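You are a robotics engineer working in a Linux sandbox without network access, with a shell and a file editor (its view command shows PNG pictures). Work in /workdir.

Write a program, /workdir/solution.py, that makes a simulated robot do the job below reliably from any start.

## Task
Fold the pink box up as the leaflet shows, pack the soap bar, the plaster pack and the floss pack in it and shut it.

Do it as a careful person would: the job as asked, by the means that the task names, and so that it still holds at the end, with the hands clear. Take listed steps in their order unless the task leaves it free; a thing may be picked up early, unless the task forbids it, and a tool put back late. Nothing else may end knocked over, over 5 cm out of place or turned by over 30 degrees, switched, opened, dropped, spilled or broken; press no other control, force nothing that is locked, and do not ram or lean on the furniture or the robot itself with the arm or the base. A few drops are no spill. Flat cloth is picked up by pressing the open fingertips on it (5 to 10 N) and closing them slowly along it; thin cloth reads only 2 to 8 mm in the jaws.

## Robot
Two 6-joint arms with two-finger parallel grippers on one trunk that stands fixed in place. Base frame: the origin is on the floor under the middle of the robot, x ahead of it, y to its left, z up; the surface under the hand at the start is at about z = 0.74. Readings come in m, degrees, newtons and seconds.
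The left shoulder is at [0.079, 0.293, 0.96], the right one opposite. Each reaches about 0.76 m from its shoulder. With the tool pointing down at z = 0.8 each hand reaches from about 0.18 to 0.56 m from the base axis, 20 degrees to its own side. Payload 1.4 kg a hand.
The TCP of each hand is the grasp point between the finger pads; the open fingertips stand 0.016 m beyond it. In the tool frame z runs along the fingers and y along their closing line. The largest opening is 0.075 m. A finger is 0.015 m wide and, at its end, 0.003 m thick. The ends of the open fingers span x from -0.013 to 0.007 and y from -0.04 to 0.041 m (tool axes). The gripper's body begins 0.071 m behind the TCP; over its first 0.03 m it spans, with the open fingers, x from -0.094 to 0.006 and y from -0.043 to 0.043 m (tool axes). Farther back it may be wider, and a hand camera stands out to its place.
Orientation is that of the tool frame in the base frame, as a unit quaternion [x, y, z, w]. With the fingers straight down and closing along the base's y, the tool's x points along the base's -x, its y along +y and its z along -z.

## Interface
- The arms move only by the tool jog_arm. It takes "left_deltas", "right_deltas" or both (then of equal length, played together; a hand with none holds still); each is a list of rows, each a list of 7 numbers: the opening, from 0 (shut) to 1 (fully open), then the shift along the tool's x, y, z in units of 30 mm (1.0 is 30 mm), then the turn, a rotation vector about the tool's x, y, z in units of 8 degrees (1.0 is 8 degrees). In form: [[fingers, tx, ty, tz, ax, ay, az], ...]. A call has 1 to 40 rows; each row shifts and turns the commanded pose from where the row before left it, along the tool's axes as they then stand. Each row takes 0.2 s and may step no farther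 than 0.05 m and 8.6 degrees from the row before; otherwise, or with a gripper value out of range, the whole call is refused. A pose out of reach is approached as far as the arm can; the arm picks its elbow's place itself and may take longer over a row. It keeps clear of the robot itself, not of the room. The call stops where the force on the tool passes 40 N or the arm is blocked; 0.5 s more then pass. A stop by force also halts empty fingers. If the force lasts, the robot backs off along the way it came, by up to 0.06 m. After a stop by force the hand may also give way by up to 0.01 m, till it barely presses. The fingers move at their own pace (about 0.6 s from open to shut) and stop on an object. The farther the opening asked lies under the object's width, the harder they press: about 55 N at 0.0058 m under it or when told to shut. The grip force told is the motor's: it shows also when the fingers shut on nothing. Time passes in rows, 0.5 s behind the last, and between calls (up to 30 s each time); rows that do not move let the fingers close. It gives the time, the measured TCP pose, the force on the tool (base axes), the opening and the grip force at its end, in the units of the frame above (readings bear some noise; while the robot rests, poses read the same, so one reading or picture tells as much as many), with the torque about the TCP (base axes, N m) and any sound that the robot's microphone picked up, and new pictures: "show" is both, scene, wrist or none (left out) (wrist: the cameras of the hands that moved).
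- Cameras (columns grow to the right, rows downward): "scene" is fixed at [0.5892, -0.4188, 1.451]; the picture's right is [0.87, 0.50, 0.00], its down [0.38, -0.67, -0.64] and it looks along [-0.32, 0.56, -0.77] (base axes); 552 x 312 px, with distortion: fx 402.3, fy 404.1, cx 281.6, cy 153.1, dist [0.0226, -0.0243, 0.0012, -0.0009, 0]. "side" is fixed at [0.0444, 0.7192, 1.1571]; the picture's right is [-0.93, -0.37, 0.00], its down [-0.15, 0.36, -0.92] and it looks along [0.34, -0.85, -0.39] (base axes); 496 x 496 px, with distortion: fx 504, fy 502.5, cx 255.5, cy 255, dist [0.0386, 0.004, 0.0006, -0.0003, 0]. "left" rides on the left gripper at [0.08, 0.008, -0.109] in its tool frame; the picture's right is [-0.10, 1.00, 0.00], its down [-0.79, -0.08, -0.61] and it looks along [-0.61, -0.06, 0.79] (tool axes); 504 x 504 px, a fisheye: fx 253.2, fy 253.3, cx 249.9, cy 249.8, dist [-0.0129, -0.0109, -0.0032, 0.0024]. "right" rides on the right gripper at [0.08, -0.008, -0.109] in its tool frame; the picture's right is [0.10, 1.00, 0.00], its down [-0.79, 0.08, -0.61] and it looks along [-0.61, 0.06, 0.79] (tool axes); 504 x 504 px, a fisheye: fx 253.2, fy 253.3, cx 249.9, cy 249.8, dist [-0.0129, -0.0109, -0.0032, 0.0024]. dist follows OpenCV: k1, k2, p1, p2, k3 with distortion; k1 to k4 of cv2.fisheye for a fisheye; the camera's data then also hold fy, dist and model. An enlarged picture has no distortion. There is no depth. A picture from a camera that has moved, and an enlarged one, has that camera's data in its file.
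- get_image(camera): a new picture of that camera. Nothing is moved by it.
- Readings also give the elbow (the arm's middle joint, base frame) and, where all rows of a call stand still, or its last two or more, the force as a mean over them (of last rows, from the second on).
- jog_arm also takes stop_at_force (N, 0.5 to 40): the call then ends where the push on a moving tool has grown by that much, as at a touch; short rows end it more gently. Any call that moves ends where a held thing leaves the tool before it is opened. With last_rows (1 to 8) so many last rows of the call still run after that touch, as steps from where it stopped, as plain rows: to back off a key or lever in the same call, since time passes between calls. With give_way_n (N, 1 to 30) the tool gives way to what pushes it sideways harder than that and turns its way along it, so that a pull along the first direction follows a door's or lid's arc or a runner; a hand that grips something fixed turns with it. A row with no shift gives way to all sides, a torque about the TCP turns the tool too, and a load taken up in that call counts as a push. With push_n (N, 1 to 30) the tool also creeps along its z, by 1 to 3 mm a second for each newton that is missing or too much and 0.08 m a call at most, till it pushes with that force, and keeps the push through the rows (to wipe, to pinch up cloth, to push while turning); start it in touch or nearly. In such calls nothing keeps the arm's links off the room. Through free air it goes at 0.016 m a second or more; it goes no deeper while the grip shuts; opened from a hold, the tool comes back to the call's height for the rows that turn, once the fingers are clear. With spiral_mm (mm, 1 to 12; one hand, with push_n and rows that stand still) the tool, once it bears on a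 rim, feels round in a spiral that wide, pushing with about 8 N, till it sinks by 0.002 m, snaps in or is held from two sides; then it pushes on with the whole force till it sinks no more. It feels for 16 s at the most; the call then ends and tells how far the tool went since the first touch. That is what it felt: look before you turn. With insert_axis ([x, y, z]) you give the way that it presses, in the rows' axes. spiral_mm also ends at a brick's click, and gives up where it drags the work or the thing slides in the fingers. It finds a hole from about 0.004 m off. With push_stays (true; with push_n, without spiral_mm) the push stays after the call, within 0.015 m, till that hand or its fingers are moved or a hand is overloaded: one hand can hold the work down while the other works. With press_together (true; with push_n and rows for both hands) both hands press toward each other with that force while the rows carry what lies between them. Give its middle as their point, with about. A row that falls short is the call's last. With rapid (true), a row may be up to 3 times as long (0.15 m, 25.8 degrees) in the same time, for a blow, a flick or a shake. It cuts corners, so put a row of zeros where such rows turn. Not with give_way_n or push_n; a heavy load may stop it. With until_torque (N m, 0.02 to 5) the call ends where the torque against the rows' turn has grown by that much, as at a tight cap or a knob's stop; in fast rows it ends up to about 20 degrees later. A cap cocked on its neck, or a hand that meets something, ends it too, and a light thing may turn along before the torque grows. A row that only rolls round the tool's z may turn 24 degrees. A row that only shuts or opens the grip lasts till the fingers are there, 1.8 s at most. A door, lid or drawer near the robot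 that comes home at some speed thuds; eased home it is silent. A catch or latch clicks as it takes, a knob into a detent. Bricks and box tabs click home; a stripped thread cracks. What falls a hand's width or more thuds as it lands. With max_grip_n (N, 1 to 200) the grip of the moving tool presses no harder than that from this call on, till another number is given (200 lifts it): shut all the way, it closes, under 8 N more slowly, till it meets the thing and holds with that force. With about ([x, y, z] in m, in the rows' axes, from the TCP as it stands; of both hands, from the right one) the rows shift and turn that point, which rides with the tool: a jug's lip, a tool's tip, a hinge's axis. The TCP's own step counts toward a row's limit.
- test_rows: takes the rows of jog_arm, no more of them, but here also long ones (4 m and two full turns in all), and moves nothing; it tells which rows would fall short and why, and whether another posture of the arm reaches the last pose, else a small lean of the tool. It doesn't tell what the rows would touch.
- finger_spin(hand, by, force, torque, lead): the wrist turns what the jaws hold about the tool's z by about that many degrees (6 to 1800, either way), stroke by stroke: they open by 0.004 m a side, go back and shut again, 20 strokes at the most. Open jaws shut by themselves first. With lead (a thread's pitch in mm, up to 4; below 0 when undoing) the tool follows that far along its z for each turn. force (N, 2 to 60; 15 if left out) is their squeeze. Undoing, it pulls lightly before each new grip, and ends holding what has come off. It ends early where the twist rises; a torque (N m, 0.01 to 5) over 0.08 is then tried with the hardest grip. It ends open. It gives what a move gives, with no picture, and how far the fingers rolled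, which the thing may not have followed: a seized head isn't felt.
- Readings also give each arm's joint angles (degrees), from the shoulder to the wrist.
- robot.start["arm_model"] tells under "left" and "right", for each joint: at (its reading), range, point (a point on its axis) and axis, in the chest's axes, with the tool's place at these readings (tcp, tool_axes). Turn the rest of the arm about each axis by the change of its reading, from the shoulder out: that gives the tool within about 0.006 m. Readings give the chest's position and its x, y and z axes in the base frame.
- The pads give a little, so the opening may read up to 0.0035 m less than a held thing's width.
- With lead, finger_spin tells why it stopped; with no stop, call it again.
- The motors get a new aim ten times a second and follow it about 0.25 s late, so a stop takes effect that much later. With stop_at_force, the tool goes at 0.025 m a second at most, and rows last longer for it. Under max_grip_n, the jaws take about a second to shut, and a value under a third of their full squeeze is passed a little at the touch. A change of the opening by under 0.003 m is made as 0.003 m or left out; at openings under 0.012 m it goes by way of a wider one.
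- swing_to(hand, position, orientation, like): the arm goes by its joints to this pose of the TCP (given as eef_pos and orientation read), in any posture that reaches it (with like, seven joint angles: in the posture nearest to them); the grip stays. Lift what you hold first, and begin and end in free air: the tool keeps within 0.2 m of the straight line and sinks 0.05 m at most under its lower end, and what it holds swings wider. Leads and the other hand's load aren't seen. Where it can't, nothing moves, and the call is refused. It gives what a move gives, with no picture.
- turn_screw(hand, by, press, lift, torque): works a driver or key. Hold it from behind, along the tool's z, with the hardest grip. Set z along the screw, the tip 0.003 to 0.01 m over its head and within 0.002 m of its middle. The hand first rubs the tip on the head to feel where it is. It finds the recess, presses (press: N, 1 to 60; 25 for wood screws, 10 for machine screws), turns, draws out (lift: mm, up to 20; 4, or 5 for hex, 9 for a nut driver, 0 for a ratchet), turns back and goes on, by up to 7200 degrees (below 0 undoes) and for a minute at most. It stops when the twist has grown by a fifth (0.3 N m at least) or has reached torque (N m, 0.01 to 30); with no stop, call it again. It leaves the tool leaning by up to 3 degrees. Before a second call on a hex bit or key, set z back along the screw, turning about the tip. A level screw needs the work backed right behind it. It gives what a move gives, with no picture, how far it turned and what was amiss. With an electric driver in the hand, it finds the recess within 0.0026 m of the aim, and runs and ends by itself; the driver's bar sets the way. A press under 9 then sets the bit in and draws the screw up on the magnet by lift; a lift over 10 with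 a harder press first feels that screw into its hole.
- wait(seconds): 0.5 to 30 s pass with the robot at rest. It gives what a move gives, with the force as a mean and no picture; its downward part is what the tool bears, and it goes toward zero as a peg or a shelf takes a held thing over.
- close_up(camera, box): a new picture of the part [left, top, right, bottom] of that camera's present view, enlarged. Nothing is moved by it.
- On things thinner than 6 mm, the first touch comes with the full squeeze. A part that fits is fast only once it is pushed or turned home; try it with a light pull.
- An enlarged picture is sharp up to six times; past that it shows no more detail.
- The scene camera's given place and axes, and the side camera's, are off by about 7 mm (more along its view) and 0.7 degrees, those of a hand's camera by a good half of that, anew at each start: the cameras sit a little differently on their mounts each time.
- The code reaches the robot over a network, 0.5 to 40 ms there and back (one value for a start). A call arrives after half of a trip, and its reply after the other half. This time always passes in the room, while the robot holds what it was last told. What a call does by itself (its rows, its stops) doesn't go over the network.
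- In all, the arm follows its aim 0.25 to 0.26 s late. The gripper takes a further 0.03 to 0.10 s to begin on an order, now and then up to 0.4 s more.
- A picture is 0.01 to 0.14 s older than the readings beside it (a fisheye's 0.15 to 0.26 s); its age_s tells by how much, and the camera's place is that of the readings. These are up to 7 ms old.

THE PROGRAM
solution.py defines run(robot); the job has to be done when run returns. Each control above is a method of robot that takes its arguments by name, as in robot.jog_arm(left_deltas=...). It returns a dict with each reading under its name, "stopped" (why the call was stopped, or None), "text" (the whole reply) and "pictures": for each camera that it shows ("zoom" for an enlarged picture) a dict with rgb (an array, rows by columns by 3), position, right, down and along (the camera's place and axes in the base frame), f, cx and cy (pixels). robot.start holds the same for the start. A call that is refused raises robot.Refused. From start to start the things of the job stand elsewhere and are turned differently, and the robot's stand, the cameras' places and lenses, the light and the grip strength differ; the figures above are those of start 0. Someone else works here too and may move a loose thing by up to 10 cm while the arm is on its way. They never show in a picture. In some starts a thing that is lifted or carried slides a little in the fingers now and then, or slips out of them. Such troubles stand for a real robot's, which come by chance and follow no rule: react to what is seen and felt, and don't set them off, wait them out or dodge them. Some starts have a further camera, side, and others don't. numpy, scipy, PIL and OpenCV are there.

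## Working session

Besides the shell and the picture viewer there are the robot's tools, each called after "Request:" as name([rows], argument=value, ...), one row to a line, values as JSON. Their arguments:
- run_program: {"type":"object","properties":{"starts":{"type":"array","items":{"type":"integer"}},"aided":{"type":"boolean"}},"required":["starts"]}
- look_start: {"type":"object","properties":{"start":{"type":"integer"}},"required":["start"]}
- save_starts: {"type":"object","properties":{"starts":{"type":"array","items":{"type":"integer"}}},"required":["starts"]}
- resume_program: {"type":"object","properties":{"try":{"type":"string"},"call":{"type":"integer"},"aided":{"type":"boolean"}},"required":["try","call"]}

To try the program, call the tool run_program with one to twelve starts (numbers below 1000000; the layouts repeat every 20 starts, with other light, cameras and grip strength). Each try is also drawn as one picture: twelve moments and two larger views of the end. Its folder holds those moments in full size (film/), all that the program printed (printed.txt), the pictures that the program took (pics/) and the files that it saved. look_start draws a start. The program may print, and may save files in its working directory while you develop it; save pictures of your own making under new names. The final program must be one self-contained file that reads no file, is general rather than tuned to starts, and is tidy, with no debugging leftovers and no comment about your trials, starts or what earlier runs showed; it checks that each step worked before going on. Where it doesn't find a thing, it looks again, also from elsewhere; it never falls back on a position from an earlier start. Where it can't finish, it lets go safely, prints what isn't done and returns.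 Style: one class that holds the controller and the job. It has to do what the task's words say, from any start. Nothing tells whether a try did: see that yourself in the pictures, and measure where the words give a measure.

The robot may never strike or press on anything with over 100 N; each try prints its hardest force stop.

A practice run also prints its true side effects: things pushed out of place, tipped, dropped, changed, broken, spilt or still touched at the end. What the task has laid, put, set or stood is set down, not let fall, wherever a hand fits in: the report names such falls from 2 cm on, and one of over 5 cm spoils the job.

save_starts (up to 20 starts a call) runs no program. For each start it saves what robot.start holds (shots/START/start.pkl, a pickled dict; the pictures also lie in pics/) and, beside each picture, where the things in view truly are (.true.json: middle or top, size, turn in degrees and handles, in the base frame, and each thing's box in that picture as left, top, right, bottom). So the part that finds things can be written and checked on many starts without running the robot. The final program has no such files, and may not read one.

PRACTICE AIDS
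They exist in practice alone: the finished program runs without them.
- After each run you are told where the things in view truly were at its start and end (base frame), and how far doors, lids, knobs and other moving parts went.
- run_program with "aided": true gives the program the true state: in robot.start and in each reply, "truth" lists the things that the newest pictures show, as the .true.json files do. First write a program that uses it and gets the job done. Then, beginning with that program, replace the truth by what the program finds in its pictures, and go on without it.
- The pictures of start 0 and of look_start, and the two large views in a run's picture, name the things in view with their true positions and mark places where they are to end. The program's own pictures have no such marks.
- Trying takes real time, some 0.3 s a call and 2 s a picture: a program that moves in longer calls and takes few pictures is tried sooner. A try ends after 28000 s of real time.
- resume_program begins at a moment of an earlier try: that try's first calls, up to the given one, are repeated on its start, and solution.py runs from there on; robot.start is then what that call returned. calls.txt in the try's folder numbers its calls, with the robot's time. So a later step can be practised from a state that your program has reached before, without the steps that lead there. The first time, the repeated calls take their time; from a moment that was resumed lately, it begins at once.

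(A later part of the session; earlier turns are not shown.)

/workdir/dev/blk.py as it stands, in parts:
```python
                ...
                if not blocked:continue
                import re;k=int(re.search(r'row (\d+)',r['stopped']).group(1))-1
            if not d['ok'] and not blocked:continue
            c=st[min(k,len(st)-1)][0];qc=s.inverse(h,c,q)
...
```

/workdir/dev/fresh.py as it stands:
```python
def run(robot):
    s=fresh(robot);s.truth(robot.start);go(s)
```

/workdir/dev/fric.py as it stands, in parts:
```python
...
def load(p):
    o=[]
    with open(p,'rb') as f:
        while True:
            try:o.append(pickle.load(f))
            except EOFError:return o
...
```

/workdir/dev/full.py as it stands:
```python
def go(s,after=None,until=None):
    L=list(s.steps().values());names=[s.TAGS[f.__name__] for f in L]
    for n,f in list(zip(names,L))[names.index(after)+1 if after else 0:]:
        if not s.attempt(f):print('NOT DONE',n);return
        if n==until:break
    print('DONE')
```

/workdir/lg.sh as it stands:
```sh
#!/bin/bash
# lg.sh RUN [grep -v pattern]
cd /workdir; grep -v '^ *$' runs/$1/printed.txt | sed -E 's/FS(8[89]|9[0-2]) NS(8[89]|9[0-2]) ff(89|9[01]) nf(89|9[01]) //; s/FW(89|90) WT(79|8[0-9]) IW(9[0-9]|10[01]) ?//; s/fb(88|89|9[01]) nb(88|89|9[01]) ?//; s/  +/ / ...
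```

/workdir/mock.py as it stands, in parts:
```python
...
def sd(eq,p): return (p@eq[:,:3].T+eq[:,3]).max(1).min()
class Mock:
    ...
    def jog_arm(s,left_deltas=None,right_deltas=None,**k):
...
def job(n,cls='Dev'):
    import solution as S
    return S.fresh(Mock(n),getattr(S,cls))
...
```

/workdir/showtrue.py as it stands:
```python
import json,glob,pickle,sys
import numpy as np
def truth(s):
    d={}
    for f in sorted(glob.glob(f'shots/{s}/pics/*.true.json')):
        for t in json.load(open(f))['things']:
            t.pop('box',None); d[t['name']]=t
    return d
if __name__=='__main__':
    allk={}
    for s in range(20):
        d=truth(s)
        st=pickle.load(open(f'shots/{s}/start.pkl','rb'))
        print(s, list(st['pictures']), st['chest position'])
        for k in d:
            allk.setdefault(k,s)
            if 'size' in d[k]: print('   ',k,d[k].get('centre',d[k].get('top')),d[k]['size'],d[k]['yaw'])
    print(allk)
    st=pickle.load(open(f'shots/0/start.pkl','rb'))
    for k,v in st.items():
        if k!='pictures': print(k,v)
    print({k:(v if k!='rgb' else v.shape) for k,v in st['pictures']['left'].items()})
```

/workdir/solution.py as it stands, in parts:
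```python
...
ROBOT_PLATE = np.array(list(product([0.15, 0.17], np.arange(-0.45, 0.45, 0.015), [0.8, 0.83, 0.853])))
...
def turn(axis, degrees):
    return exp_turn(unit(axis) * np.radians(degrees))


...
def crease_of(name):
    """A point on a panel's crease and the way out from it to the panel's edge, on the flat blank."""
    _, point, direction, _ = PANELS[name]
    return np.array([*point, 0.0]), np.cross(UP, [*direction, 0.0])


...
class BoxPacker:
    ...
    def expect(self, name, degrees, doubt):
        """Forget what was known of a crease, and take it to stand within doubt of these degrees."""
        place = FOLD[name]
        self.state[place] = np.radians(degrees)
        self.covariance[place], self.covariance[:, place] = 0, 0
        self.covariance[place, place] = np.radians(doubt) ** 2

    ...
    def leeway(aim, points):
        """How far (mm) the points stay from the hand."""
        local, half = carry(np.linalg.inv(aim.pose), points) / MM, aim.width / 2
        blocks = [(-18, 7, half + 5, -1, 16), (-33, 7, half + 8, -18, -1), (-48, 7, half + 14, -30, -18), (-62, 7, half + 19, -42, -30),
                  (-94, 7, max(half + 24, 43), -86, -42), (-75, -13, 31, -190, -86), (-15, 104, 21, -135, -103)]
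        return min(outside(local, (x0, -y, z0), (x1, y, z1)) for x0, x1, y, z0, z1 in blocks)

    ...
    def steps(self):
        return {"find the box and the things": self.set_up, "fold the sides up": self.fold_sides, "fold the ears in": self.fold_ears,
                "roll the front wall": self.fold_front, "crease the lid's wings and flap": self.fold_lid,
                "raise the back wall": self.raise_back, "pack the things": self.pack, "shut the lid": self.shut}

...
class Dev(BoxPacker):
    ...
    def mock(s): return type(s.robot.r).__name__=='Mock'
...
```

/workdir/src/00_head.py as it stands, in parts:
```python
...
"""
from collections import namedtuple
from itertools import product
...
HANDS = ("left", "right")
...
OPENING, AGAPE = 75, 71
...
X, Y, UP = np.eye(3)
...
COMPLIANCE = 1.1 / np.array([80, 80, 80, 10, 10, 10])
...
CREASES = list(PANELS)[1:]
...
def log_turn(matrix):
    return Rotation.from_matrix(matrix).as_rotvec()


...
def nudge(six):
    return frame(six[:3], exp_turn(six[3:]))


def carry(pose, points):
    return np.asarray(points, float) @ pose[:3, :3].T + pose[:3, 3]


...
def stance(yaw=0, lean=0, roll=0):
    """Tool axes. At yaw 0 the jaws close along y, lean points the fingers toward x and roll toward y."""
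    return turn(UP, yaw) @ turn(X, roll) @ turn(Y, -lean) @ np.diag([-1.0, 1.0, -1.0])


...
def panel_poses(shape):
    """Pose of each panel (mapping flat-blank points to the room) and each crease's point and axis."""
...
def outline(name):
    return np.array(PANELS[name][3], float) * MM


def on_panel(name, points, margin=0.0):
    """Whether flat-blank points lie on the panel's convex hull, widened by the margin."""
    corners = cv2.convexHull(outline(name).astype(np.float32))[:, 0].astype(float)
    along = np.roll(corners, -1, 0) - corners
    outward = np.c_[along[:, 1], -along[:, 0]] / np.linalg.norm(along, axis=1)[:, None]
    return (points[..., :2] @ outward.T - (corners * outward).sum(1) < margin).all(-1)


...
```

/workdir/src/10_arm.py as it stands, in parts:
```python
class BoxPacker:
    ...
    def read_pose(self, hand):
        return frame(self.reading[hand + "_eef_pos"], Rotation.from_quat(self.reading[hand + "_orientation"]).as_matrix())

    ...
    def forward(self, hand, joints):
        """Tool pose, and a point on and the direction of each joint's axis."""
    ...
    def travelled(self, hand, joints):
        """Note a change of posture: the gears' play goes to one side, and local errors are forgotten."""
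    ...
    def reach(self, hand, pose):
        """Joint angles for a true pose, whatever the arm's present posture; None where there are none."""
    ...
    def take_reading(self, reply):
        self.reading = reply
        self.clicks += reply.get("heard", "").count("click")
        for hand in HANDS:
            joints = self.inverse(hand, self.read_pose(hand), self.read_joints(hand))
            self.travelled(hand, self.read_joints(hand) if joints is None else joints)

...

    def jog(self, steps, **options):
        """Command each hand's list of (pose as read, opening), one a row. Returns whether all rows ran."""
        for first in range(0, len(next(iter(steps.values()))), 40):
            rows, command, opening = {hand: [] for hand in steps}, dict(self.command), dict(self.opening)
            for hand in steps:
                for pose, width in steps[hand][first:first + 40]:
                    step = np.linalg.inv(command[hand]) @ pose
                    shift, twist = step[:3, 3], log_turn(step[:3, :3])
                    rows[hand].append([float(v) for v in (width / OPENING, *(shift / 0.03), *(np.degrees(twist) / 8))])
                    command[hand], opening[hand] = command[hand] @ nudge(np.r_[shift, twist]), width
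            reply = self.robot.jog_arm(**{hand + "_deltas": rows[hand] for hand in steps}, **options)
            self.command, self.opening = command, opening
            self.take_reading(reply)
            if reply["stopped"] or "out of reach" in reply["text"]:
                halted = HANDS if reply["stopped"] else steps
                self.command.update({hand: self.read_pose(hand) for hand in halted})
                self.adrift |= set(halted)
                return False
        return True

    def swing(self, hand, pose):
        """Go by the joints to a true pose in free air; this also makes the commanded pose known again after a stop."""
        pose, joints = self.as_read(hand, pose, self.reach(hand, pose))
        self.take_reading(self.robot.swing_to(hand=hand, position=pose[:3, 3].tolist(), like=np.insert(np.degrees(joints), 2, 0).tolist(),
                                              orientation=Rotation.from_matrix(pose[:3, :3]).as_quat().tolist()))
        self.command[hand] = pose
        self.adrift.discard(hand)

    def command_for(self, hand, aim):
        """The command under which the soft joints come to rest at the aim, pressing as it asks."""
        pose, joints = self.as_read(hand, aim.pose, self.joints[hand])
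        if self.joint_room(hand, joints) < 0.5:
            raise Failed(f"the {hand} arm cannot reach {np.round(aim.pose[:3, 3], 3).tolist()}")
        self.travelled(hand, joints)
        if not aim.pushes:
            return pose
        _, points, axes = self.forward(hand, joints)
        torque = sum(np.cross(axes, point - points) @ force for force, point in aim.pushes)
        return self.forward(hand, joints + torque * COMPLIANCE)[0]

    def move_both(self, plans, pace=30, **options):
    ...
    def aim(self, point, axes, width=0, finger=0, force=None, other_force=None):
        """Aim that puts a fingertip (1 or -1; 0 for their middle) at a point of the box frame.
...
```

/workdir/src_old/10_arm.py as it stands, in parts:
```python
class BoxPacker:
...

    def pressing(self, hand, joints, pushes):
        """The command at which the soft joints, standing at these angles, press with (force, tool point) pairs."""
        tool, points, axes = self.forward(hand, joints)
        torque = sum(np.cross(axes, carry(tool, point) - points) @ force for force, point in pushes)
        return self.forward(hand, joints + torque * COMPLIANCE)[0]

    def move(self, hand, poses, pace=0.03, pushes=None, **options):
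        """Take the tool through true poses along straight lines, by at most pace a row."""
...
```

```bash
cd /workdir; grep -h -o '[a-z]* hand out of reach.*' runs/058*/printed.txt | cut -c1-260 | sort | uniq -c | head; python3 - <<'E'
import pickle
f=open('runs/058_start0/jogs.pkl','rb')
while True:
    try:d=pickle.load(f)
    except EOFError:break
    r=d['reading']
    for k in r:
        if 'reach' in k: print(d['n'],d['who'],repr(k),repr(r[k]),len(list(d['steps'].values())[0]))
E
cat dev/body.py; cat mock.py | head -120
```

```text
      1 left hand out of reach, approached as far as the arm can: row 10 (row 10: the arm would meet the robot's body; short by 0.004 m and 1.0 degrees)
      1 left hand out of reach, approached as far as the arm can: row 10 (row 10: the arm would meet the robot's body; short by 0.006 m and 1.0 degrees)
      2 left hand out of reach, approached as far as the arm can: row 18 (row 18: the arm would meet the robot's body; short by 0.005 m and 1.0 degrees)
      1 left hand out of reach, approached as far as the arm can: row 19 (row 19: the arm would meet the robot's body; short by 0.006 m and 1.0 degrees)
      1 left hand out of reach, approached as far as the arm can: row 8 (row 8: the arm would meet the robot's body; short by 0.003 m and 1.0 degrees)
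      3 left hand out of reach, approached as far as the arm can: row 8 (row 8: the arm would meet the robot's body; short by 0.004 m and 1.0 degrees)
      4 left hand out of reach, approached as far as the arm can: row 8 (row 8: the arm would meet the robot's body; short by 0.005 m and 1.0 degrees)
      1 left hand out of reach, approached as far as the arm can: row 8 (row 8: the arm would meet the robot's body; short by 0.006 m and 1.0 degrees)
      1 left hand out of reach, approached as far as the arm can: row 9 (row 9: the arm would meet the robot's body; short by 0.003 m and 1.0 degrees)
      1 left hand out of reach, approached as far as the arm can: row 9 (row 9: the arm would meet the robot's body; short by 0.005 m and 1.0 degrees)
267 pinch_lift 'right hand out of reach, approached as far as the arm can' "row 18 (row 18: the arm would meet the robot's body; short by 0.005 m and 1.0 degrees)" 18
281 pinch_lift 'right hand out of reach, approached as far as the arm can' "row 8 (row 8: the arm would meet the robot's body; short by 0.006 m and 1.0 degrees)" 17
296 pinch_lift 'right hand out of reach, approached as far as the arm can' "row 8 (row 8: the arm would meet the robot's body; short by 0.006 m and 1.0 degrees)" 17
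311 pinch_lift 'right hand out of reach, approached as far as the arm can' "row 7 (row 7: the arm would meet the robot's body; short by 0.005 m and 1.0 degrees)" 17
326 pinch_lift 'right hand out of reach, approached as far as the arm can' "row 7 (row 7: the arm would meet the robot's body; short by 0.006 m and 1.0 degrees)" 17
369 pinch_lift 'right hand out of reach, approached as far as the arm can' "row 18 (row 18: the arm would meet the robot's body; short by 0.006 m and 1.0 degrees)" 18
410 pinch_lift 'right hand out of reach, approached as far as the arm can' "row 18 (row 18: the arm would meet the robot's body; short by 0.004 m and 1.0 degrees)" 18
451 pinch_lift 'right hand out of reach, approached as far as the arm can' "row 18 (row 18: the arm would meet the robot's body; short by 0.005 m and 1.0 degrees)" 18
465 pinch_lift 'right hand out of reach, approached as far as the arm can' "row 7 (row 7: the arm would meet the robot's body; short by 0.005 m and 1.0 degrees)" 16
480 pinch_lift 'right hand out of reach, approached as far as the arm can' "row 7 (row 7: the arm would meet the robot's body; short by 0.005 m and 1.0 degrees)" 17
494 pinch_lift 'right hand out of reach, approached as far as the arm can' "row 6 (row 6: the arm would meet the robot's body; short by 0.005 m and 1.0 degrees)" 16
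509 pinch_lift 'right hand out of reach, approached as far as the arm can' "row 7 (row 7: the arm would meet the robot's body; short by 0.006 m and 1.0 degrees)" 17
import pickle,sys,re,glob,numpy as np
sys.path.insert(0,'/workdir')
from solution import *
import mock
np.set_printoptions(precision=0,suppress=True,linewidth=200)
def clear(pose,w,h):
    o={}
    for n,(p,_) in mock.hand(w,1 if h=='left' else -1).items():
        q=carry(pose,p/1000)*1000
        d=np.c_[q[:,0]-170,np.abs(q[:,1])-450,np.maximum(800-q[:,2],q[:,2]-853)]
        dd=np.where((d>0).any(1),np.linalg.norm(np.maximum(d,0),axis=1),d.max(1));o[n]=(dd.min(),q[dd.argmin()])
    n=min(o,key=lambda k:o[k][0]);return n,*o[n]
for run in sys.argv[1:]:
    f=open('runs/%s/jogs.pkl'%run,'rb');best=[];k=0
    while True:
        try:d=pickle.load(f)
        except EOFError:break
        r=d['reading']
        for h,rows in d['steps'].items():
            t=r.get(h+' hand out of reach, approached as far as the arm can')
            if t:
                i=int(re.match(r'row (\d+)',t)[1])-1;k+=1
                if i>0 and k%4==1:print(run,d['n'],d['who'],h,'prev %s %.0f %s'%clear(*rows[i-1],h),'| target %s %.0f %s'%clear(*rows[i],h),t[-32:])
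            elif d['ok'] and d['n']<300 and k==0:best.append((min(clear(*row,h)[1] for row in rows[-1:]),d['n'],d['who']))
    print(run,'ok min',[(round(a),b,c) for a,b,c in sorted(best)[:4]])
import pickle,sys,json,glob,numpy as np
from scipy.spatial.transform import Rotation as Rot
from scipy.spatial import ConvexHull
from showtrue import truth
def prism(levels): return np.array([(x,y,z) for z,xs,ys in levels for x in xs for y in ys],float)
def parts(w,sg=1):
    h=w/2;P={}
    for s in(-1,1):
        def lv(z,x0,t,i=0): return (z,(x0,7),(s*(h+i),s*(h+t)))
        P['tip%d'%s]=prism([lv(16,-3,2.5),lv(-18,-33,8)]);P['mid%d'%s]=prism([lv(-18,-33,8),lv(-42,-62,19)]);P['root%d'%s]=prism([lv(-42,-62,19),lv(-54,-94,24),lv(-68,-94,24)])
    P['body']=prism([(z,(-94,6),(-43,43)) for z in(-62,-86)])
    P['motor']=np.array([(-44+31*np.cos(a),31*np.sin(a),z) for a in np.arange(8)*np.pi/4+np.pi/8 for z in(-86,-190)])
    P['stalk']=prism([(z,(-15,80),(sg*8-5,sg*8+5)) for z in(-114,-125)])
    P['cam']=prism([(z,(73,104),(sg*8-13,sg*8+13)) for z in(-103,-135)])
    return P
_c={}
def solid(P):
    H=ConvexHull(P);E={tuple(sorted((s[i],s[(i+1)%3]))) for s in H.simplices for i in range(3)}
    pts=np.concatenate([np.linspace(P[a],P[b],max(2,int(np.linalg.norm(P[a]-P[b])/8))) for a,b in E])
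    return pts,np.unique(H.equations.round(4),axis=0)
def hand(w,sg):
    k=(round(w),sg)
    if k not in _c:_c[k]={n:solid(P) for n,P in parts(round(w),sg).items()}
    return _c[k]
def sd(eq,p): return (p@eq[:,:3].T+eq[:,3]).max(1).min()
class Mock:
    class Refused(Exception): pass
    def __init__(s,n,check=True):
        s.start=pickle.load(open(f'/workdir/shots/{n}/start.pkl','rb'));s.T=truth(n);s.start['truth']=list(s.T.values());s.r=dict(s.start);s.t=0;s.tag='';s.check=check;s.worst={};s.trace=[]
    def bind(s,job): s.job=job;s.P={h:job.command[h] for h in('left','right')};s.q={h:job.read_joints(h) for h in s.P};s.w={h:job.opening[h] for h in s.P}
    def note(s,k,d,lim):
        k=(s.tag,k[0]),k[1]
        if d<lim and d<s.worst.get(k[0],(99,))[0]:s.worst[k[0]]=(d,k[1],s.t)
    def collide(s,moved):
        import solution as S
        G={}
        for h in s.P:
            T=s.job.true_tool(h,s.q[h]).copy();T[:3,3]*=1000;_,pt,ax=s.job.forward(h,s.q[h]);pt=pt*1000
            balls=[(pt[4]+28*ax[4],42),(pt[3],45)]+[(p,35) for p in np.linspace(pt[2],pt[3],7)]
            G[h]=(T,np.linalg.inv(T),hand(s.w[h],1 if h=='left' else -1),balls)
        W={h:{n:S.carry(G[h][0],v[0]) for n,v in G[h][2].items()} for h in G}
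        for a,b in(('left','right'),('right','left')):
            allp=S.carry(G[a][1],np.concatenate(list(W[b].values())))
            for n,(p,eq) in G[a][2].items():
                s.note(('hands',a+n),sd(eq,allp),30)
                for c,r in G[b][3]:s.note(('hands',a+n+'-arm'),np.linalg.norm(W[a][n]-c,axis=1).min()-r,30)
            for c,r in G[a][3]:
                for c2,r2 in G[b][3]:s.note(('hands','arms'),np.linalg.norm(c-c2)-r-r2,30)
        poses,_=S.panel_poses(s.job.state)
        for h in moved:
            for n,p in W[h].items():
                s.note(('plate',h+n),np.maximum.reduce([p[:,0]-170,np.abs(p[:,1])-450,800-p[:,2],p[:,2]-853]).min(),8)
                if not n.startswith('tip'):s.note(('table',h+n),p[:,2].min()-740,8)
                for k,t in s.T.items():
                    if 'size' in t and not k.startswith('pink box') and 'centre' in t:
                        l=np.abs((p-np.array(t['centre'])*1000)@S.turn(S.UP,t['yaw']))-np.array(t['size'])*500
                        s.note((k,h+n),l.max(1).min(),3)
            for k,T in poses.items():
                if k not in _c:
                    o=S.outline(k);g=np.stack(np.meshgrid(*[np.linspace(o[:,i].min(),o[:,i].max(),14) for i in(0,1)],[0]),-1).reshape(-1,3);_c[k]=g[S.on_panel(k,g,1e-4)]
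                p=S.carry(G[h][1],S.carry(T,_c[k])*1000)
                for n,(_,eq) in G[h][2].items():
                    if not n.startswith('tip'):s.note((k,h+n),sd(eq,p)-1.5,2)
    def report(s):
        for (tag,k),(d,n,t) in s.worst.items():print('  near: t=%.0f %s: %s / %s %.0f'%(t,tag,k,n,d))
    def jog_arm(s,left_deltas=None,right_deltas=None,**k):
        import solution as S
        r=dict(s.r);r['pictures']={};D={h:v for h,v in(('left',left_deltas),('right',right_deltas)) if v}
        for i in range(len(next(iter(D.values())))):
            for h in D:
                w=D[h][i]
                assert np.linalg.norm(w[1:4])*.03<=0.05 and np.linalg.norm(w[4:])*8<=8.6 and 0<=w[0]<=1,w
                s.P[h]=s.P[h]@S.nudge(np.r_[np.array(w[1:4])*.03,np.radians(w[4:])*8]);q=s.job.inverse(h,s.P[h],s.q[h])
                if s.job.joint_room(h,q)<0: print('MOCK: limit',s.tag,h,s.P[h][:3,3]*1000,None if q is None else np.degrees(q))
                if q is not None:s.q[h]=q
                if not(k.get('max_grip_n',200)<200 or s.__dict__.get('hold'+h)):s.w[h]=w[0]*75
                if 'max_grip_n' in k:
                    s.__dict__['hold'+h]=k['max_grip_n']<200
                    s.w[h]=s.w[h]-8 if k['max_grip_n']<200 else w[0]*75
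                r[h+'_width']=s.w[h]/1000
            s.t+=.2
            if s.check:s.collide(D)
        for h in D:r[h+'_eef_pos']=s.P[h][:3,3].tolist();r[h+'_orientation']=Rot.from_matrix(s.P[h][:3,:3]).as_quat().tolist();r[h+'_joint angles']=np.insert(np.degrees(s.q[h]),2,0).tolist()
        s.t+=.5;r['time']=s.t;r['stopped']=None;s.r=r;return r
    def swing_to(s,hand,position,orientation,like):
        import solution as S
        h=hand;s.P[h]=S.frame(position,Rot.from_quat(orientation).as_matrix());s.q[h]=np.radians(like)[S.JOINTS];r=dict(s.r)
        r[h+'_eef_pos']=position;r[h+'_orientation']=orientation;r[h+'_joint angles']=like;s.r=r;return r
    def wait(s,seconds): s.t+=seconds;return s.r
    def get_image(s,camera):
        p=dict(s.start['pictures'][camera]);p['rgb']=p['rgb']*0+100;return {'pictures':{camera:p},'text':'','stopped':None}
    def close_up(s,camera,box): return {'pictures':{'zoom':s.get_image(camera)['pictures'][camera]}}
def job(n,cls='Dev'):
    import solution as S
    return S.fresh(Mock(n),getattr(S,cls))
if __name__=='__main__':
    import solution as S
    S.COMPLIANCE=S.COMPLIANCE*0
    for a in sys.argv[1:]:
        if a=='-':continue
        m=Mock(int(a),'-' not in sys.argv);print('start',a);S.run(m);m.report();print('  mock time %.0f'%m.t)
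```

```bash
cd /workdir; for s in 0 1 2 6; do W=170 ./lg.sh 058_start$s | grep -E 'CKPT|shift|drag |creased|^soap' | head -14; echo; done; cat dev/pin.py; python3 dev/pin.py 058_start0 058_start1 058_start2 058_start4 058_start6 058_start8 | cut -c1-220 | head -70
```

```text
soap(493 179 -94) true(489 173 750 87 t0) plas(512 -7 -94) true(505 -13 749 -90 t0) flos(507 -114 68) true(500 -121 749 -112 t0)
 78.8 #56 CKPT cal: box(306 -26 0.0 t0) 
150.1 #97 creased far side: box(305 -26 0.0 t0) FS79 ff-1 fb-1
 drag soap bar to [512.1 179. -94. ]
 shift to [355. -30. 2.]
185.5 #124 shifted: box(344 -35 1.0 t0) FS79 ff-1 fb-1
277.0 #181 creased near side: box(352 -32 2.0 t0) FS79 NS80 ff-1 nf-1 fb-1 nb-1
277.0 #181 CKPT sides: box(352 -32 2.0 t0) FS79 NS80 ff-1 nf-1 fb-1 nb-1
378.0 #244 CKPT ears: box(356 -30 2.0 t0) FS80 NS81 ff94 nf95 fb84 nb92
 shift to [350. -30. 2.]
396.4 #258 shifted: box(338 -37 1.0 t0) FS80 NS80 ff94 nf95 fb84 nb92
 shift to [350. -30. 2.]
503.0 #360 shifted: box(340 -36 1.0 t0) FS80 NS80 ff94 nf95 fb84 nb92
 shift to [350. -30. 2.]

soap(499 209 -100) true(501 209 750 -96 t0) plas(492 -45 -50) true(493 -46 749 -54 t0) flos(439 -155 -80) true(444 -157 749 -81 t0)
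 79.0 #56 CKPT cal: box(300 32 161.0 t0) 
179.8 #114 creased far side: box(297 33 162.0 t0) FS79 ff-1 fb-1
 drag floss pack to [503.6 -155. -80. ]
 shift to [350. 30. 176.]
213.7 #138 shifted: box(352 28 176.0 t0) FS79 ff-1 fb-1
304.6 #197 creased near side: box(358 27 174.0 t0) FS79 NS79 ff-1 nf-1 fb-1 nb-1
304.6 #197 CKPT sides: box(358 27 174.0 t0) FS79 NS79 ff-1 nf-1 fb-1 nb-1
 shift to [345. 30. 178.]
321.6 #212 shifted: box(348 29 177.0 t0) FS79 NS79 ff-1 nf-1 fb-1 nb-1
426.8 #278 CKPT ears: box(348 26 177.0 t0) FS79 NS80 ff95 nf94 fb85 nb91
 shift to [345. 30. 178.]
530.6 #374 shifted: box(348 28 177.0 t0) FS80 NS79 ff95 nf94 fb85 nb91
 shift to [345. 30. 178.]

soap(509 44 -93) true(504 48 750 -94 t0) plas(502 -297 -65) true(500 -296 749 111 t0) flos(490 -125 -80) true(489 -121 749 -79 t0)
 83.2 #56 CKPT cal: box(304 -175 6.0 t0) 
383.1 #238 creased far side: box(294 -175 2.0 t0) FS79 ff-1 fb-1
 drag floss pack to [509.1 -125. -80. ]
 shift to [365. -30. 0.]
409.6 #255 shifted: box(363 -31 0.0 t0) FS79 ff-1 fb-1
478.7 #297 creased near side: box(370 -31 3.0 t0) FS79 NS78 ff-1 fb-1
478.7 #297 CKPT sides: box(370 -31 3.0 t0) FS79 NS78 ff-1 fb-1
 shift to [355. -30. -2.]
495.8 #312 shifted: box(353 -30 -2.0 t0) FS79 NS78 ff-1 fb-1
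601.7 #377 CKPT ears: box(358 -28 -2.0 t0) FS79 NS78 ff95 nf98 fb87 nb90

soap(499 191 83) true(502 191 750 -96 t0) plas(501 41 78) true(505 39 749 -98 t0) flos(446 -119 -68) true(453 -120 749 -66 t0)
 80.1 #56 CKPT cal: box(288 81 23.0 t0) 
188.2 #121 creased far side: box(282 78 22.0 t0) FS79 ff-1 fb-1
 drag floss pack to [498. -119. -68.]
 shift to [350. -30. 6.]
224.4 #145 shifted: box(355 -34 7.0 t0) FS79 ff-1 fb-1
317.3 #233 creased far side: box(354 -34 6.0 t0) FS79 ff-1 fb-1
414.5 #317 creased far side: box(353 -34 6.0 t0) FS79 NS9 ff-1 fb-1
527.4 #390 creased near side: box(363 -29 7.0 t0) FS78 NS80 ff-1 nf-1 fb-1 nb-1
527.4 #390 CKPT sides: box(363 -29 7.0 t0) FS78 NS80 ff-1 nf-1 fb-1 nb-1
625.0 #451 CKPT ears: box(363 -29 7.0 t0) FS79 NS80 ff95 nf95 
784.0 #556 CKPT front: box(366 -23 8.0 t0) 
 shift to [350. -120. 4.]
810.6 #576 shifted: box(356 -119 4.0 t0) 

import pickle,glob,sys,re,numpy as np
sys.path.insert(0,'/workdir')
from solution import *
np.set_printoptions(precision=0,suppress=True,linewidth=200)
for run in sys.argv[1:]:
    who={int(m[1]):m[2] for m in re.finditer(r'look #(\d+) \w+ (\w+)',open('runs/%s/printed.txt'%run).read())}
    J=[];f=open('runs/%s/jogs.pkl'%run,'rb')
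    while True:
        try:J.append(pickle.load(f))
        except EOFError:break
    L={int(f[-7:-4]):f for f in sorted(glob.glob('runs/%s/look_*.pkl'%run))};ns=sorted(L);o=[]
    for a,b in zip(ns,ns[1:]):
        if who.get(a)!='pinch_lift':continue
        A,B=pickle.load(open(L[a],'rb')),pickle.load(open(L[b],'rb'));h=A['name']
        js=[d for d in J if a<d['n']<b]
        jw=[d for d in js if d['who']=='jaws']
        if not jw:continue
        i=js.index(jw[0]);ch=np.degrees(B['true'][5:]-A['true'][5:]);k=np.abs(ch).argmax()
        w=[d['reading'][h+'_width']*1000 for d in js[i-1:i+3]]
        if not js[i-1]['ok']:o.append('#%d X'%a);continue
        o.append('#%d %s %.0f>%.0f w%s mv%.0f'%(a,''.join(x[0] for x in CREASES[k].split()),np.degrees(A['true'][5+k]),np.degrees(B['true'][5+k]),'/'.join('%.0f'%x for x in w),np.linalg.norm(B['true'][:2]-A['true'][:2])*1000))
    print(run,'; '.join(x for x in o if not x.endswith('X')))
058_start0 #59 fs 0>13 w62/57/41/3 mv1; #128 ns 0>11 w61/55/35/3 mv3; #145 ns 11>22 w62/56/46/27 mv4
058_start1 #59 fs -0>7 w62/56/25/3 mv2; #76 fs 7>18 w62/57/45/25 mv5; #142 ns 0>8 w62/58/30/2 mv1; #157 ns 8>12 w62/56/47/60 mv4
058_start2 #59 fs 0>4 w61/58/27/2 mv2; #76 fs 4>4 w61/56/1/2 mv1; #91 fs 4>5 w61/56/24/2 mv2; #107 fs 5>6 w61/54/17/2 mv1; #123 fs 6>6 w61/53/26/2 mv3; #154 fs 6>9 w62/55/26/2 mv2; #170 fs 9>7 w61/55/20/2 mv6; #185 fs 7>
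058_start4 #73 ns 0>15 w62/53/45/25 mv1; #125 fs 0>10 w62/58/35/2 mv2; #140 fs 10>22 w61/57/45/34 mv6; #275 wt -0>7 w69/64/52/31 mv3; #290 wt 7>10 w69/62/49/36 mv4
058_start6 #59 fs 0>10 w62/57/36/2 mv0; #74 fs 10>23 w62/57/44/32 mv6; #291 ns 0>9 w62/56/31/2 mv1; #320 ns 9>10 w62/56/20/2 mv2; #335 ns 10>10 w62/56/46/61 mv5; #352 ns 10>20 w62/56/45/29 mv3; #454 wt -0>4 w69/62/49/22 
058_start8 #59 ns 0>16 w61/57/45/2 mv2; #126 fs 0>8 w62/59/17/3 mv4; #143 fs 8>20 w61/56/45/13 mv3; #249 wt -0>4 w69/63/49/5 mv8; #264 wt 4>8 w69/62/49/21 mv1; #392 f 0>9 w54/51/30/2 mv2; #407 f 9>21 w54/48/37/21 mv3; #4
```

```bash
cd /workdir; for r in 060 062 063; do W=150 ./lg.sh ${r}_start2 | head -32; echo; done; cat dev/a1.py dev/pz.py
```

```text
#65 shut read [134.9 -54.2 -1.6] [69.4 -53.6 1.5] seen [134.7 -55.1 2. ] [69.1 -54.3 4.5] m3 w65.6 g14 F[-0. 0. 27.] 
#68 roll4 read [134.7 -53.7 6.9] [69.6 -53.1 2.2] seen [134. -55.2 9.5] [69. -54.4 4.4] m3 w65.2 g14 F[0. 0. 22.] FS9.5
#71 roll8 read [133.5 -54. 11.3] [69.3 -53.4 2.4] seen [133.1 -55.2 13.7] [69. -54.4 4.4] m19 w64.8 g14 F[0. -0. 21.] FS14.6
106.0 #72 trial: R[103.5 -55.9 12.4] w61.2 g0 F[1 0 0] box(305 -176 6.0 t0) FS4 stopped in row 2 (right hand): the force on the tool passed its limit 
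#74 roll12 read [133.4 -56.1 18.9] [73.7 -55.8 5.8] seen [131.7 -55.6 18.7] [71.9 -55.1 5.7] m3 w61.2 g0 F[1. -1. 0.] FS3.5
#77 roll16 read [101.6 -54.5 9. ] [76.2 -54.1 2.7] seen [84.4 -54.1 6.4] [75.8 -53.9 4.4] m2 w8.8 g0 F[-2. -1. 22.] FS3.5

#66 shut read [134.7 -54.2 -1.7] [76.6 -54. 1.4] seen [134.8 -54.9 1.8] [76.6 -54.7 4.5] m4 w58.2 g11 F[-1. 0. 27.] 
#69 roll4 read [134.8 -53.4 6.8] [77. -53.3 2.7] seen [134.2 -55. 8.7] [76.6 -54.7 4.4] m18 w57.8 g9 F[0. 0. 16.] FS8.4
#72 roll8 read [133.6 -53.7 11. ] [76.6 -53.6 3. ] seen [133.5 -55. 12.7] [76.5 -54.7 4.4] m18 w57.6 g8 F[1. -0. 14.] FS13.2
#75 roll12 read [133. -54. 14.6] [76.8 -53.7 3. ] seen [132.6 -55. 16.1] [76.6 -54.7 4.4] m18 w57.2 g6 F[0. -0. 15.] FS16.9
#78 roll16 read [120.4 -55.2 14.1] [78.6 -54.9 2.9] seen [104. -54.6 10.8] [78.4 -54.3 4.2] m3 w26.4 g0 F[-2. 1. 12.] FS2.2

 look #72 right trial: m[4] err[4.6 -2.3 0. ] -0.7 hand[1. 0.7 0.1]
#80 shut read [134.6 -54.5 -1.5] [79.1 -54.3 1.6] seen [134.3 -56.4 1.5] [78.8 -55.6 4.2] m3 w55.6 g14 F[1. 1. 28.] FS4.1
#84 roll4 read [134.8 -54.2 6.3] [79.9 -53.9 2.4] seen [133.5 -56.4 8.5] [78.7 -55.6 4.3] m4 w55.0 g14 F[-0. -0. 20.] FS15.3
#88 roll8 read [133.9 -53.9 10. ] [79.6 -53.6 2.8] seen [133.1 -56.5 11.7] [78.8 -55.6 4.2] m17 w54.8 g15 F[1. 0. 20.] FS19.1
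#92 roll12 read [132.4 -54.1 14. ] [79.4 -53.9 2.9] seen [131.8 -56.5 15.8] [78.9 -55.7 4.3] m17 w54.2 g14 F[-0. 0. 22.] FS23.9
#96 roll16 read [123. -54.7 14. ] [83.7 -54.4 2.9] seen [109.2 -54.9 10.5] [86.2 -54.7 4.4] m3 w23.8 g0 F[-2. 1. 21.] FS9.3

def trial(s,name,width,grip,press,y=-55):
    hand=s.hand_at(-1);edge=np.array([135.4*(1 if name[0]=='f' else -1),y,0]);yaw=90
    outward = crease_of(name)[1]
    outer, beyond = round(outward @ turn(UP, yaw) @ Y), edge + 4 * outward
    inside, lean = beyond - width * outward + 3 * UP, s.pinch_lean(hand, name, edge, yaw, width, 0)
    level = stance(yaw, lean, -outer * 2.8)
    s.travel(hand, s.aim(beyond + 14 * UP, level, width, outer));s.look(hand)
    poised = s.aim(beyond + 7 * UP, level, width, outer)
    s.move(hand, [poised]);s.settle(hand, poised)
    down=-UP;z=lambda:s.robot.close_up(camera=hand,box=[155,180,239,264])
    s.move(hand, [s.aim(beyond, level, width, outer, -3 * UP),s.aim(inside, level, width, -outer, 20 * down, -6 * UP)], 6)
    width = s.jaws(hand, 2, grip);seen_tips(s,hand,'shut');z()
    inside = np.r_[s.fingertip(hand, -outer)[:2], 3]
    for roll in (4,8,12,16,20,24,28,32):
        s.move(hand,[s.aim(inside, stance(yaw, lean, outer * roll), width, -outer, press * down, 4 * UP)._replace(width=2)],10);seen_tips(s,hand,'roll%d'%roll);z()
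        if s.width(hand)<30:break
def run(robot):
    s=resume(robot,'058_start2:cal');s.verbose=0
    s.pinch_lift(s.hand_at(-1),'far side',np.array([135.4,-55,0]),90,62,0);s.expect('far side',5,5);s.unsettle(3,1);s.verbose=1
    trial(s,'far side',62,17,24)
def seen_tips(s,hand,tag):
    st,cv=s.state.copy(),s.covariance.copy();a=[s.fingertip(hand,f) for f in(-1,1)]
    sh=s.true_shape();s.state[5:SHAPE]=sh[5:]
    p=ARM[hand]['local'];s.covariance[p,p]+=np.diag([0.01,0.01,0.01,0.03,0.03,0.03])**2;s.unsettle(2,1)
    v=BoxPacker.view(s,hand);s.state[5:SHAPE]=s.true_shape()[5:];m=BoxPacker.fit_view(s,hand,v)
    b=[s.fingertip(hand,f) for f in(-1,1)]
    print('#%d %s read'%(s.robot.n,tag),*a,'seen',*b,'m%.0f w%.1f g%.0f F%s'%(m*1000,s.width(hand),s.reading[hand+'_grip_force'],np.round(s.reading[hand+'_force'])),' '.join('%s%.1f'%(SHORT[k],np.degrees(s.state[FOLD[k]])) for k in SHORT if 0.02<abs(s.state[FOLD[k]])<1.2))
    s.state,s.covariance=st,cv
```

```bash
cd /workdir; python3 - <<'E'
import re
p='src/10_arm.py';s=open(p).read()
a=s.index("    def jog(self, steps");b=s.index("    def swing(self")
s=s[:a]+'''    def jog(self, steps, **options):
        """Command each hand's list of (pose as read, opening), one a row. Returns whether all rows ran."""
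        for first in range(0, len(next(iter(steps.values()))), 40):
            rows, poses = {hand: [] for hand in steps}, {hand: [self.command[hand]] for hand in steps}
            for hand in steps:
                for pose, width in steps[hand][first:first + 40]:
                    step = np.linalg.inv(poses[hand][-1]) @ pose
                    shift, twist = step[:3, 3], log_turn(step[:3, :3])
                    rows[hand].append([float(v) for v in (width / OPENING, *(shift / 0.03), *(np.degrees(twist) / 8))])
                    poses[hand].append(poses[hand][-1] @ nudge(np.r_[shift, twist]))
            reply = self.robot.jog_arm(**{hand + "_deltas": rows[hand] for hand in steps}, **options)
            self.take_reading(reply)
            short = re.search(r"out of reach.*?row (\\d+)", reply["text"])
            for hand in steps:
                done = int(short[1]) - 1 if short else len(rows[hand])
                self.command[hand], self.opening[hand] = poses[hand][done], rows[hand][min(done, len(rows[hand]) - 1)][0] * OPENING
            if reply["stopped"]:
                self.command = {hand: self.read_pose(hand) for hand in HANDS}
            if reply["stopped"] or short:
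                self.adrift |= set(HANDS if reply["stopped"] else steps)
                return False
        return True

'''+s[b:]
s=s.replace('''        self.travelled(hand, joints)
        if not aim.pushes:
            return pose
        _, points, axes = self.forward(hand, joints)
        torque = sum(np.cross(axes, point - points) @ force for force, point in aim.pushes)
        return self.forward(hand, joints + torque * COMPLIANCE)[0]
''','''        self.travelled(hand, joints)
        return self.pressing(hand, joints, aim.pushes) if aim.pushes else pose
''')
s=s.replace('''    def command_for(self''','''    def pressing(self, hand, joints, pushes):
        """The pose to command so that the soft joints, held at these angles, give these pushes."""
        _, points, axes = self.forward(hand, joints)
        torque = sum(np.cross(axes, point - points) @ force for force, point in pushes)
        return self.forward(hand, joints + torque * COMPLIANCE)[0]

    def command_for(self''')
open(p,'w').write(s)
p='src/00_head.py';s=open(p).read()
s=s.replace('from collections import','import re\nfrom collections import');open(p,'w').write(s)
E
./mk.sh dev/full.py dev/fresh.py; cat > dev/iw.py <<'E'
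import sys;sys.path.insert(0,'/workdir')
from solution import *
import mock
s=mock.job(0);s.state[:5]=.34,-.03,.74,0,1
for k in('far side','near side'):s.expect(k,80,1)
for k in CREASES:
    if 'ear' in k and k.endswith('ear'):s.expect(k,95,1)
poses=panel_poses(s.state)[0]
def grid(k):
    o=outline(k);g=np.stack(np.meshgrid(*[np.linspace(o[:,i].min(),o[:,i].max(),30) for i in(0,1)],[0]),-1).reshape(-1,3);return g[on_panel(k,g,1e-4)]
P=np.vstack([carry(poses[k],grid(k)) for k in poses if k.endswith(('side','ear'))])
def boxclear(aim,w):
    p=carry(np.linalg.inv(aim.pose),P)*1000
    return min(mock.sd(eq,p)-1.5 for n,(_,eq) in mock.hand(w,-1).items())
def plate(pose,w):
    o=[]
    for n,(p,_) in mock.hand(w,-1).items():
        q=carry(pose,p/1000)*1000;o.append(np.maximum.reduce([q[:,0]-170,800-q[:,2],q[:,2]-853]).min())
    return min(o)
for x in(0,20,47,73):
  for lean in(10,15,20,25,30):
    o=[];pl=[]
    for roll in(-3,11,22,34):
        w=62 if roll<20 else 50
        a=s.aim(np.array([x,-184+w,3.]),stance(0,lean,-roll),w,1,-24*UP,4*UP);q=s.reach('right',a.pose)
        o.append(round(boxclear(a,w)));pl.append(None if q is None else round(plate(s.pressing('right',q,a.pushes),w)))
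    print(x,lean,'box',o,'plate',pl)
E
python3 dev/iw.py
```

```text
0 10 box [30, 18, 13, -3] plate [18, 25, 33, 40]
0 15 box [28, 15, 12, 0] plate [0, 7, 15, 24]
0 20 box [25, 13, 12, 2] plate [-18, -9, -1, 9]
0 25 box [23, 11, 11, -1] plate [-26, -22, -17, -6]
0 30 box [21, 11, 10, -1] plate [-26, -24, -26, -18]
20 10 box [33, 17, 11, -4] plate [37, 44, 51, 58]
20 15 box [34, 18, 13, -3] plate [18, 25, 34, 42]
20 20 box [30, 20, 15, -1] plate [-1, 7, 17, 26]
20 25 box [26, 21, 16, 2] plate [-18, -10, 1, 11]
20 30 box [24, 14, 14, 4] plate [-26, -22, -14, -3]
47 10 box [31, 15, 10, -5] plate [63, 69, 76, 83]
47 15 box [32, 15, 10, -5] plate [44, 51, 59, 67]
47 20 box [33, 16, 11, -4] plate [24, 32, 41, 50]
47 25 box [33, 18, 13, -3] plate [6, 15, 25, 35]
47 30 box [34, 19, 14, -2] plate [-11, -2, 9, 20]
73 10 box [29, 13, 9, -5] plate [88, 94, 101, 107]
73 15 box [29, 13, 9, -5] plate [68, 75, 83, 91]
73 20 box [29, 13, 9, -5] plate [49, 57, 65, 74]
73 25 box [29, 13, 9, -5] plate [30, 39, 48, 58]
73 30 box [28, 13, 9, -5] plate [12, 22, 32, 43]
```

```bash
cd /workdir; cat > dev/ns.py <<'E'
import sys;sys.path.insert(0,'/workdir')
from solution import *
import mock
s=mock.job(0)
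def plate(pose,w,h):
    o=[]
    for n,(p,_) in mock.hand(w,-1).items():
        q=carry(pose,p/1000)*1000;o.append((round(np.maximum.reduce([q[:,0]-170,800-q[:,2],q[:,2]-853]).min()),n))
    return min(o)
for name,hand,yaw,e,w,Y0 in(('near side','right',90,(-135.4,-55,0),62,-.03),('near side','right',90,(-135.4,-90,0),62,-.03),('near wing','left',-90,(-122.8,228,0),54,-.09)):
 for X0,yw in((.345,0),(.345,6),(.36,0)):
  s.state[:5]=X0,Y0,.74,np.radians(yw),1
  edge=np.array(e);outward=crease_of(name)[1];outer,beyond=round(outward@turn(UP,yaw)@Y),edge+4*outward;inside=beyond-w*outward+3*UP
  for lean in(0,15,30):
    o=[]
    for slant in(0,.15,.3):
        a=s.aim(inside,stance(yaw,lean,-outer*2.8),w,-outer,20*(slant*X-UP),-6*UP);q=s.reach(hand,a.pose)
        if q is None:o.append(None);continue
        c=s.pressing(hand,q,a.pushes);o.append((plate(c,w,hand),round(s.leeway(a._replace(pose=c),ROBOT_PLATE))))
    print(name,e[1],X0,yw,lean,o,'' if q is None else ((c-a.pose)[:3,3]*1000,plate(a.pose,w,hand)))
E
python3 dev/ns.py
```

```text
near side -55 0.345 0 0 [((-2, 'body'), -14), ((4, 'root1'), -2), ((11, 'root1'), 11)] (array([  3.6,   4.9, -30.8]), (8, 'root1'))
near side -55 0.345 0 15 [((-18, 'body'), -21), ((-12, 'root1'), -18), ((-3, 'root1'), -3)] (array([-13.2, -35.6, -25.5]), (7, 'root1'))
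near side -55 0.345 0 30 [((-26, 'body'), -22), ((-18, 'body'), -20), ((-12, 'root1'), -16)] (array([-29.6, -66.5, -30.7]), (6, 'root1'))
near side -55 0.345 6 0 [((-7, 'body'), -15), ((1, 'root1'), -6), ((6, 'root1'), 5)] (array([  1.7,   8.5, -29.1]), (4, 'root1'))
near side -55 0.345 6 15 [((-18, 'body'), -22), ((-15, 'root1'), -15), ((-2, 'root1'), -1)] (array([-11.2, -28.9, -24. ]), (6, 'root1'))
near side -55 0.345 6 30 [((-24, 'body'), -22), ((-22, 'root1'), -21), ((-6, 'root1'), -6)] (array([-22.4, -56.2, -28.5]), (8, 'root1'))
near side -55 0.36 0 0 [((5, 'root1'), -2), ((11, 'root1'), 12), ((25, 'root1'), 24)] (array([  2.6,   4.4, -32.6]), (23, 'root1'))
near side -55 0.36 0 15 [((-11, 'root1'), -19), ((-4, 'root1'), -4), ((11, 'root1'), 11)] (array([-14.4, -34.8, -27.2]), (22, 'root1'))
near side -55 0.36 0 30 [((-19, 'body'), -21), ((-14, 'root1'), -18), ((-1, 'root1'), -3)] (array([-30.6, -64.5, -32.1]), (21, 'root1'))
near side -90 0.345 0 0 [((-4, 'body'), -16), ((-2, 'root1'), -2), ((11, 'root1'), 10)] (array([  4.4,  10. , -25.2]), (8, 'root1'))
near side -90 0.345 0 15 [((-20, 'body'), -19), ((-17, 'root1'), -19), ((-2, 'root1'), -2)] (array([-12.1, -28. , -20.3]), (7, 'root1'))
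near side -90 0.345 0 30 [((-26, 'body'), -21), ((-24, 'root1'), -21), ((-12, 'root1'), -14)] (array([-26.8, -55.1, -25.3]), (6, 'root1'))
near side -90 0.345 6 0 [((-6, 'body'), -17), ((-4, 'root1'), -3), ((10, 'root1'), 8)] (array([  2.6,  13.1, -24.2]), (8, 'root1'))
near side -90 0.345 6 15 [((-23, 'root1'), -17), ((-14, 'root1'), -11), ((2, 'root1'), 2)] (array([-10. , -21.7, -19.6]), (9, 'root1'))
near side -90 0.345 6 30 [((-26, 'root1'), -21), ((-17, 'root1'), -17), ((0, 'root1'), 0)] (array([-17.9, -45.4, -23.7]), (12, 'root1'))
near side -90 0.36 0 0 [((-2, 'root1'), -3), ((11, 'root1'), 11), ((25, 'root1'), 24)] (array([  3.5,   9.3, -27. ]), (23, 'root1'))
near side -90 0.36 0 15 [((-18, 'root1'), -19), ((-5, 'root1'), -5), ((12, 'root1'), 12)] (array([-13.2, -27.3, -22. ]), (22, 'root1'))
near side -90 0.36 0 30 [((-25, 'root1'), -21), ((-14, 'root1'), -19), ((1, 'root1'), 0)] (array([-27.2, -53.4, -26.7]), (21, 'root1'))
near wing 228 0.345 0 0 [((-4, 'root-1'), -4), ((10, 'root-1'), 10), ((25, 'root-1'), 23)] (array([  6.2, -12.6, -23.3]), (20, 'root-1'))
near wing 228 0.345 0 15 [((-19, 'root-1'), -17), ((-6, 'root-1'), -6), ((12, 'root-1'), 11)] (array([-10.2,  23.2, -18.7]), (19, 'root-1'))
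near wing 228 0.345 0 30 [((-26, 'body'), -21), ((-15, 'root-1'), -19), ((1, 'root-1'), 1)] (array([-22.6,  48. , -23.3]), (18, 'root-1'))
near wing 228 0.345 6 0 [((-13, 'body'), -20), ((-3, 'root-1'), -7), ((3, 'root-1'), 3)] (array([  8.1,  -9.2, -23. ]), (-3, 'root-1'))
near wing 228 0.345 6 15 [((-26, 'body'), -20), ((-22, 'body'), -18), ((-11, 'root-1'), -13)] (array([-12.1,  31.3, -18.1]), (-5, 'root-1'))
near wing 228 0.345 6 30 [((-26, 'body'), -28), ((-26, 'body'), -21), ((-21, 'body'), -21)] (array([-31.1,  60.3, -24.3]), (-7, 'root-1'))
near wing 228 0.36 0 0 [((8, 'root-1'), 8), ((23, 'root-1'), 24), ((39, 'root-1'), 36)] (array([  4.9, -11.8, -25.4]), (35, 'root-1'))
near wing 228 0.36 0 15 [((-9, 'root-1'), -11), ((7, 'root-1'), 7), ((26, 'root-1'), 25)] (array([-11.1,  22.7, -20.5]), (34, 'root-1'))
near wing 228 0.36 0 30 [((-18, 'root-1'), -20), ((-4, 'root-1'), -5), ((15, 'root-1'), 15)] (array([-23. ,  46.8, -24.8]), (33, 'root-1'))
```

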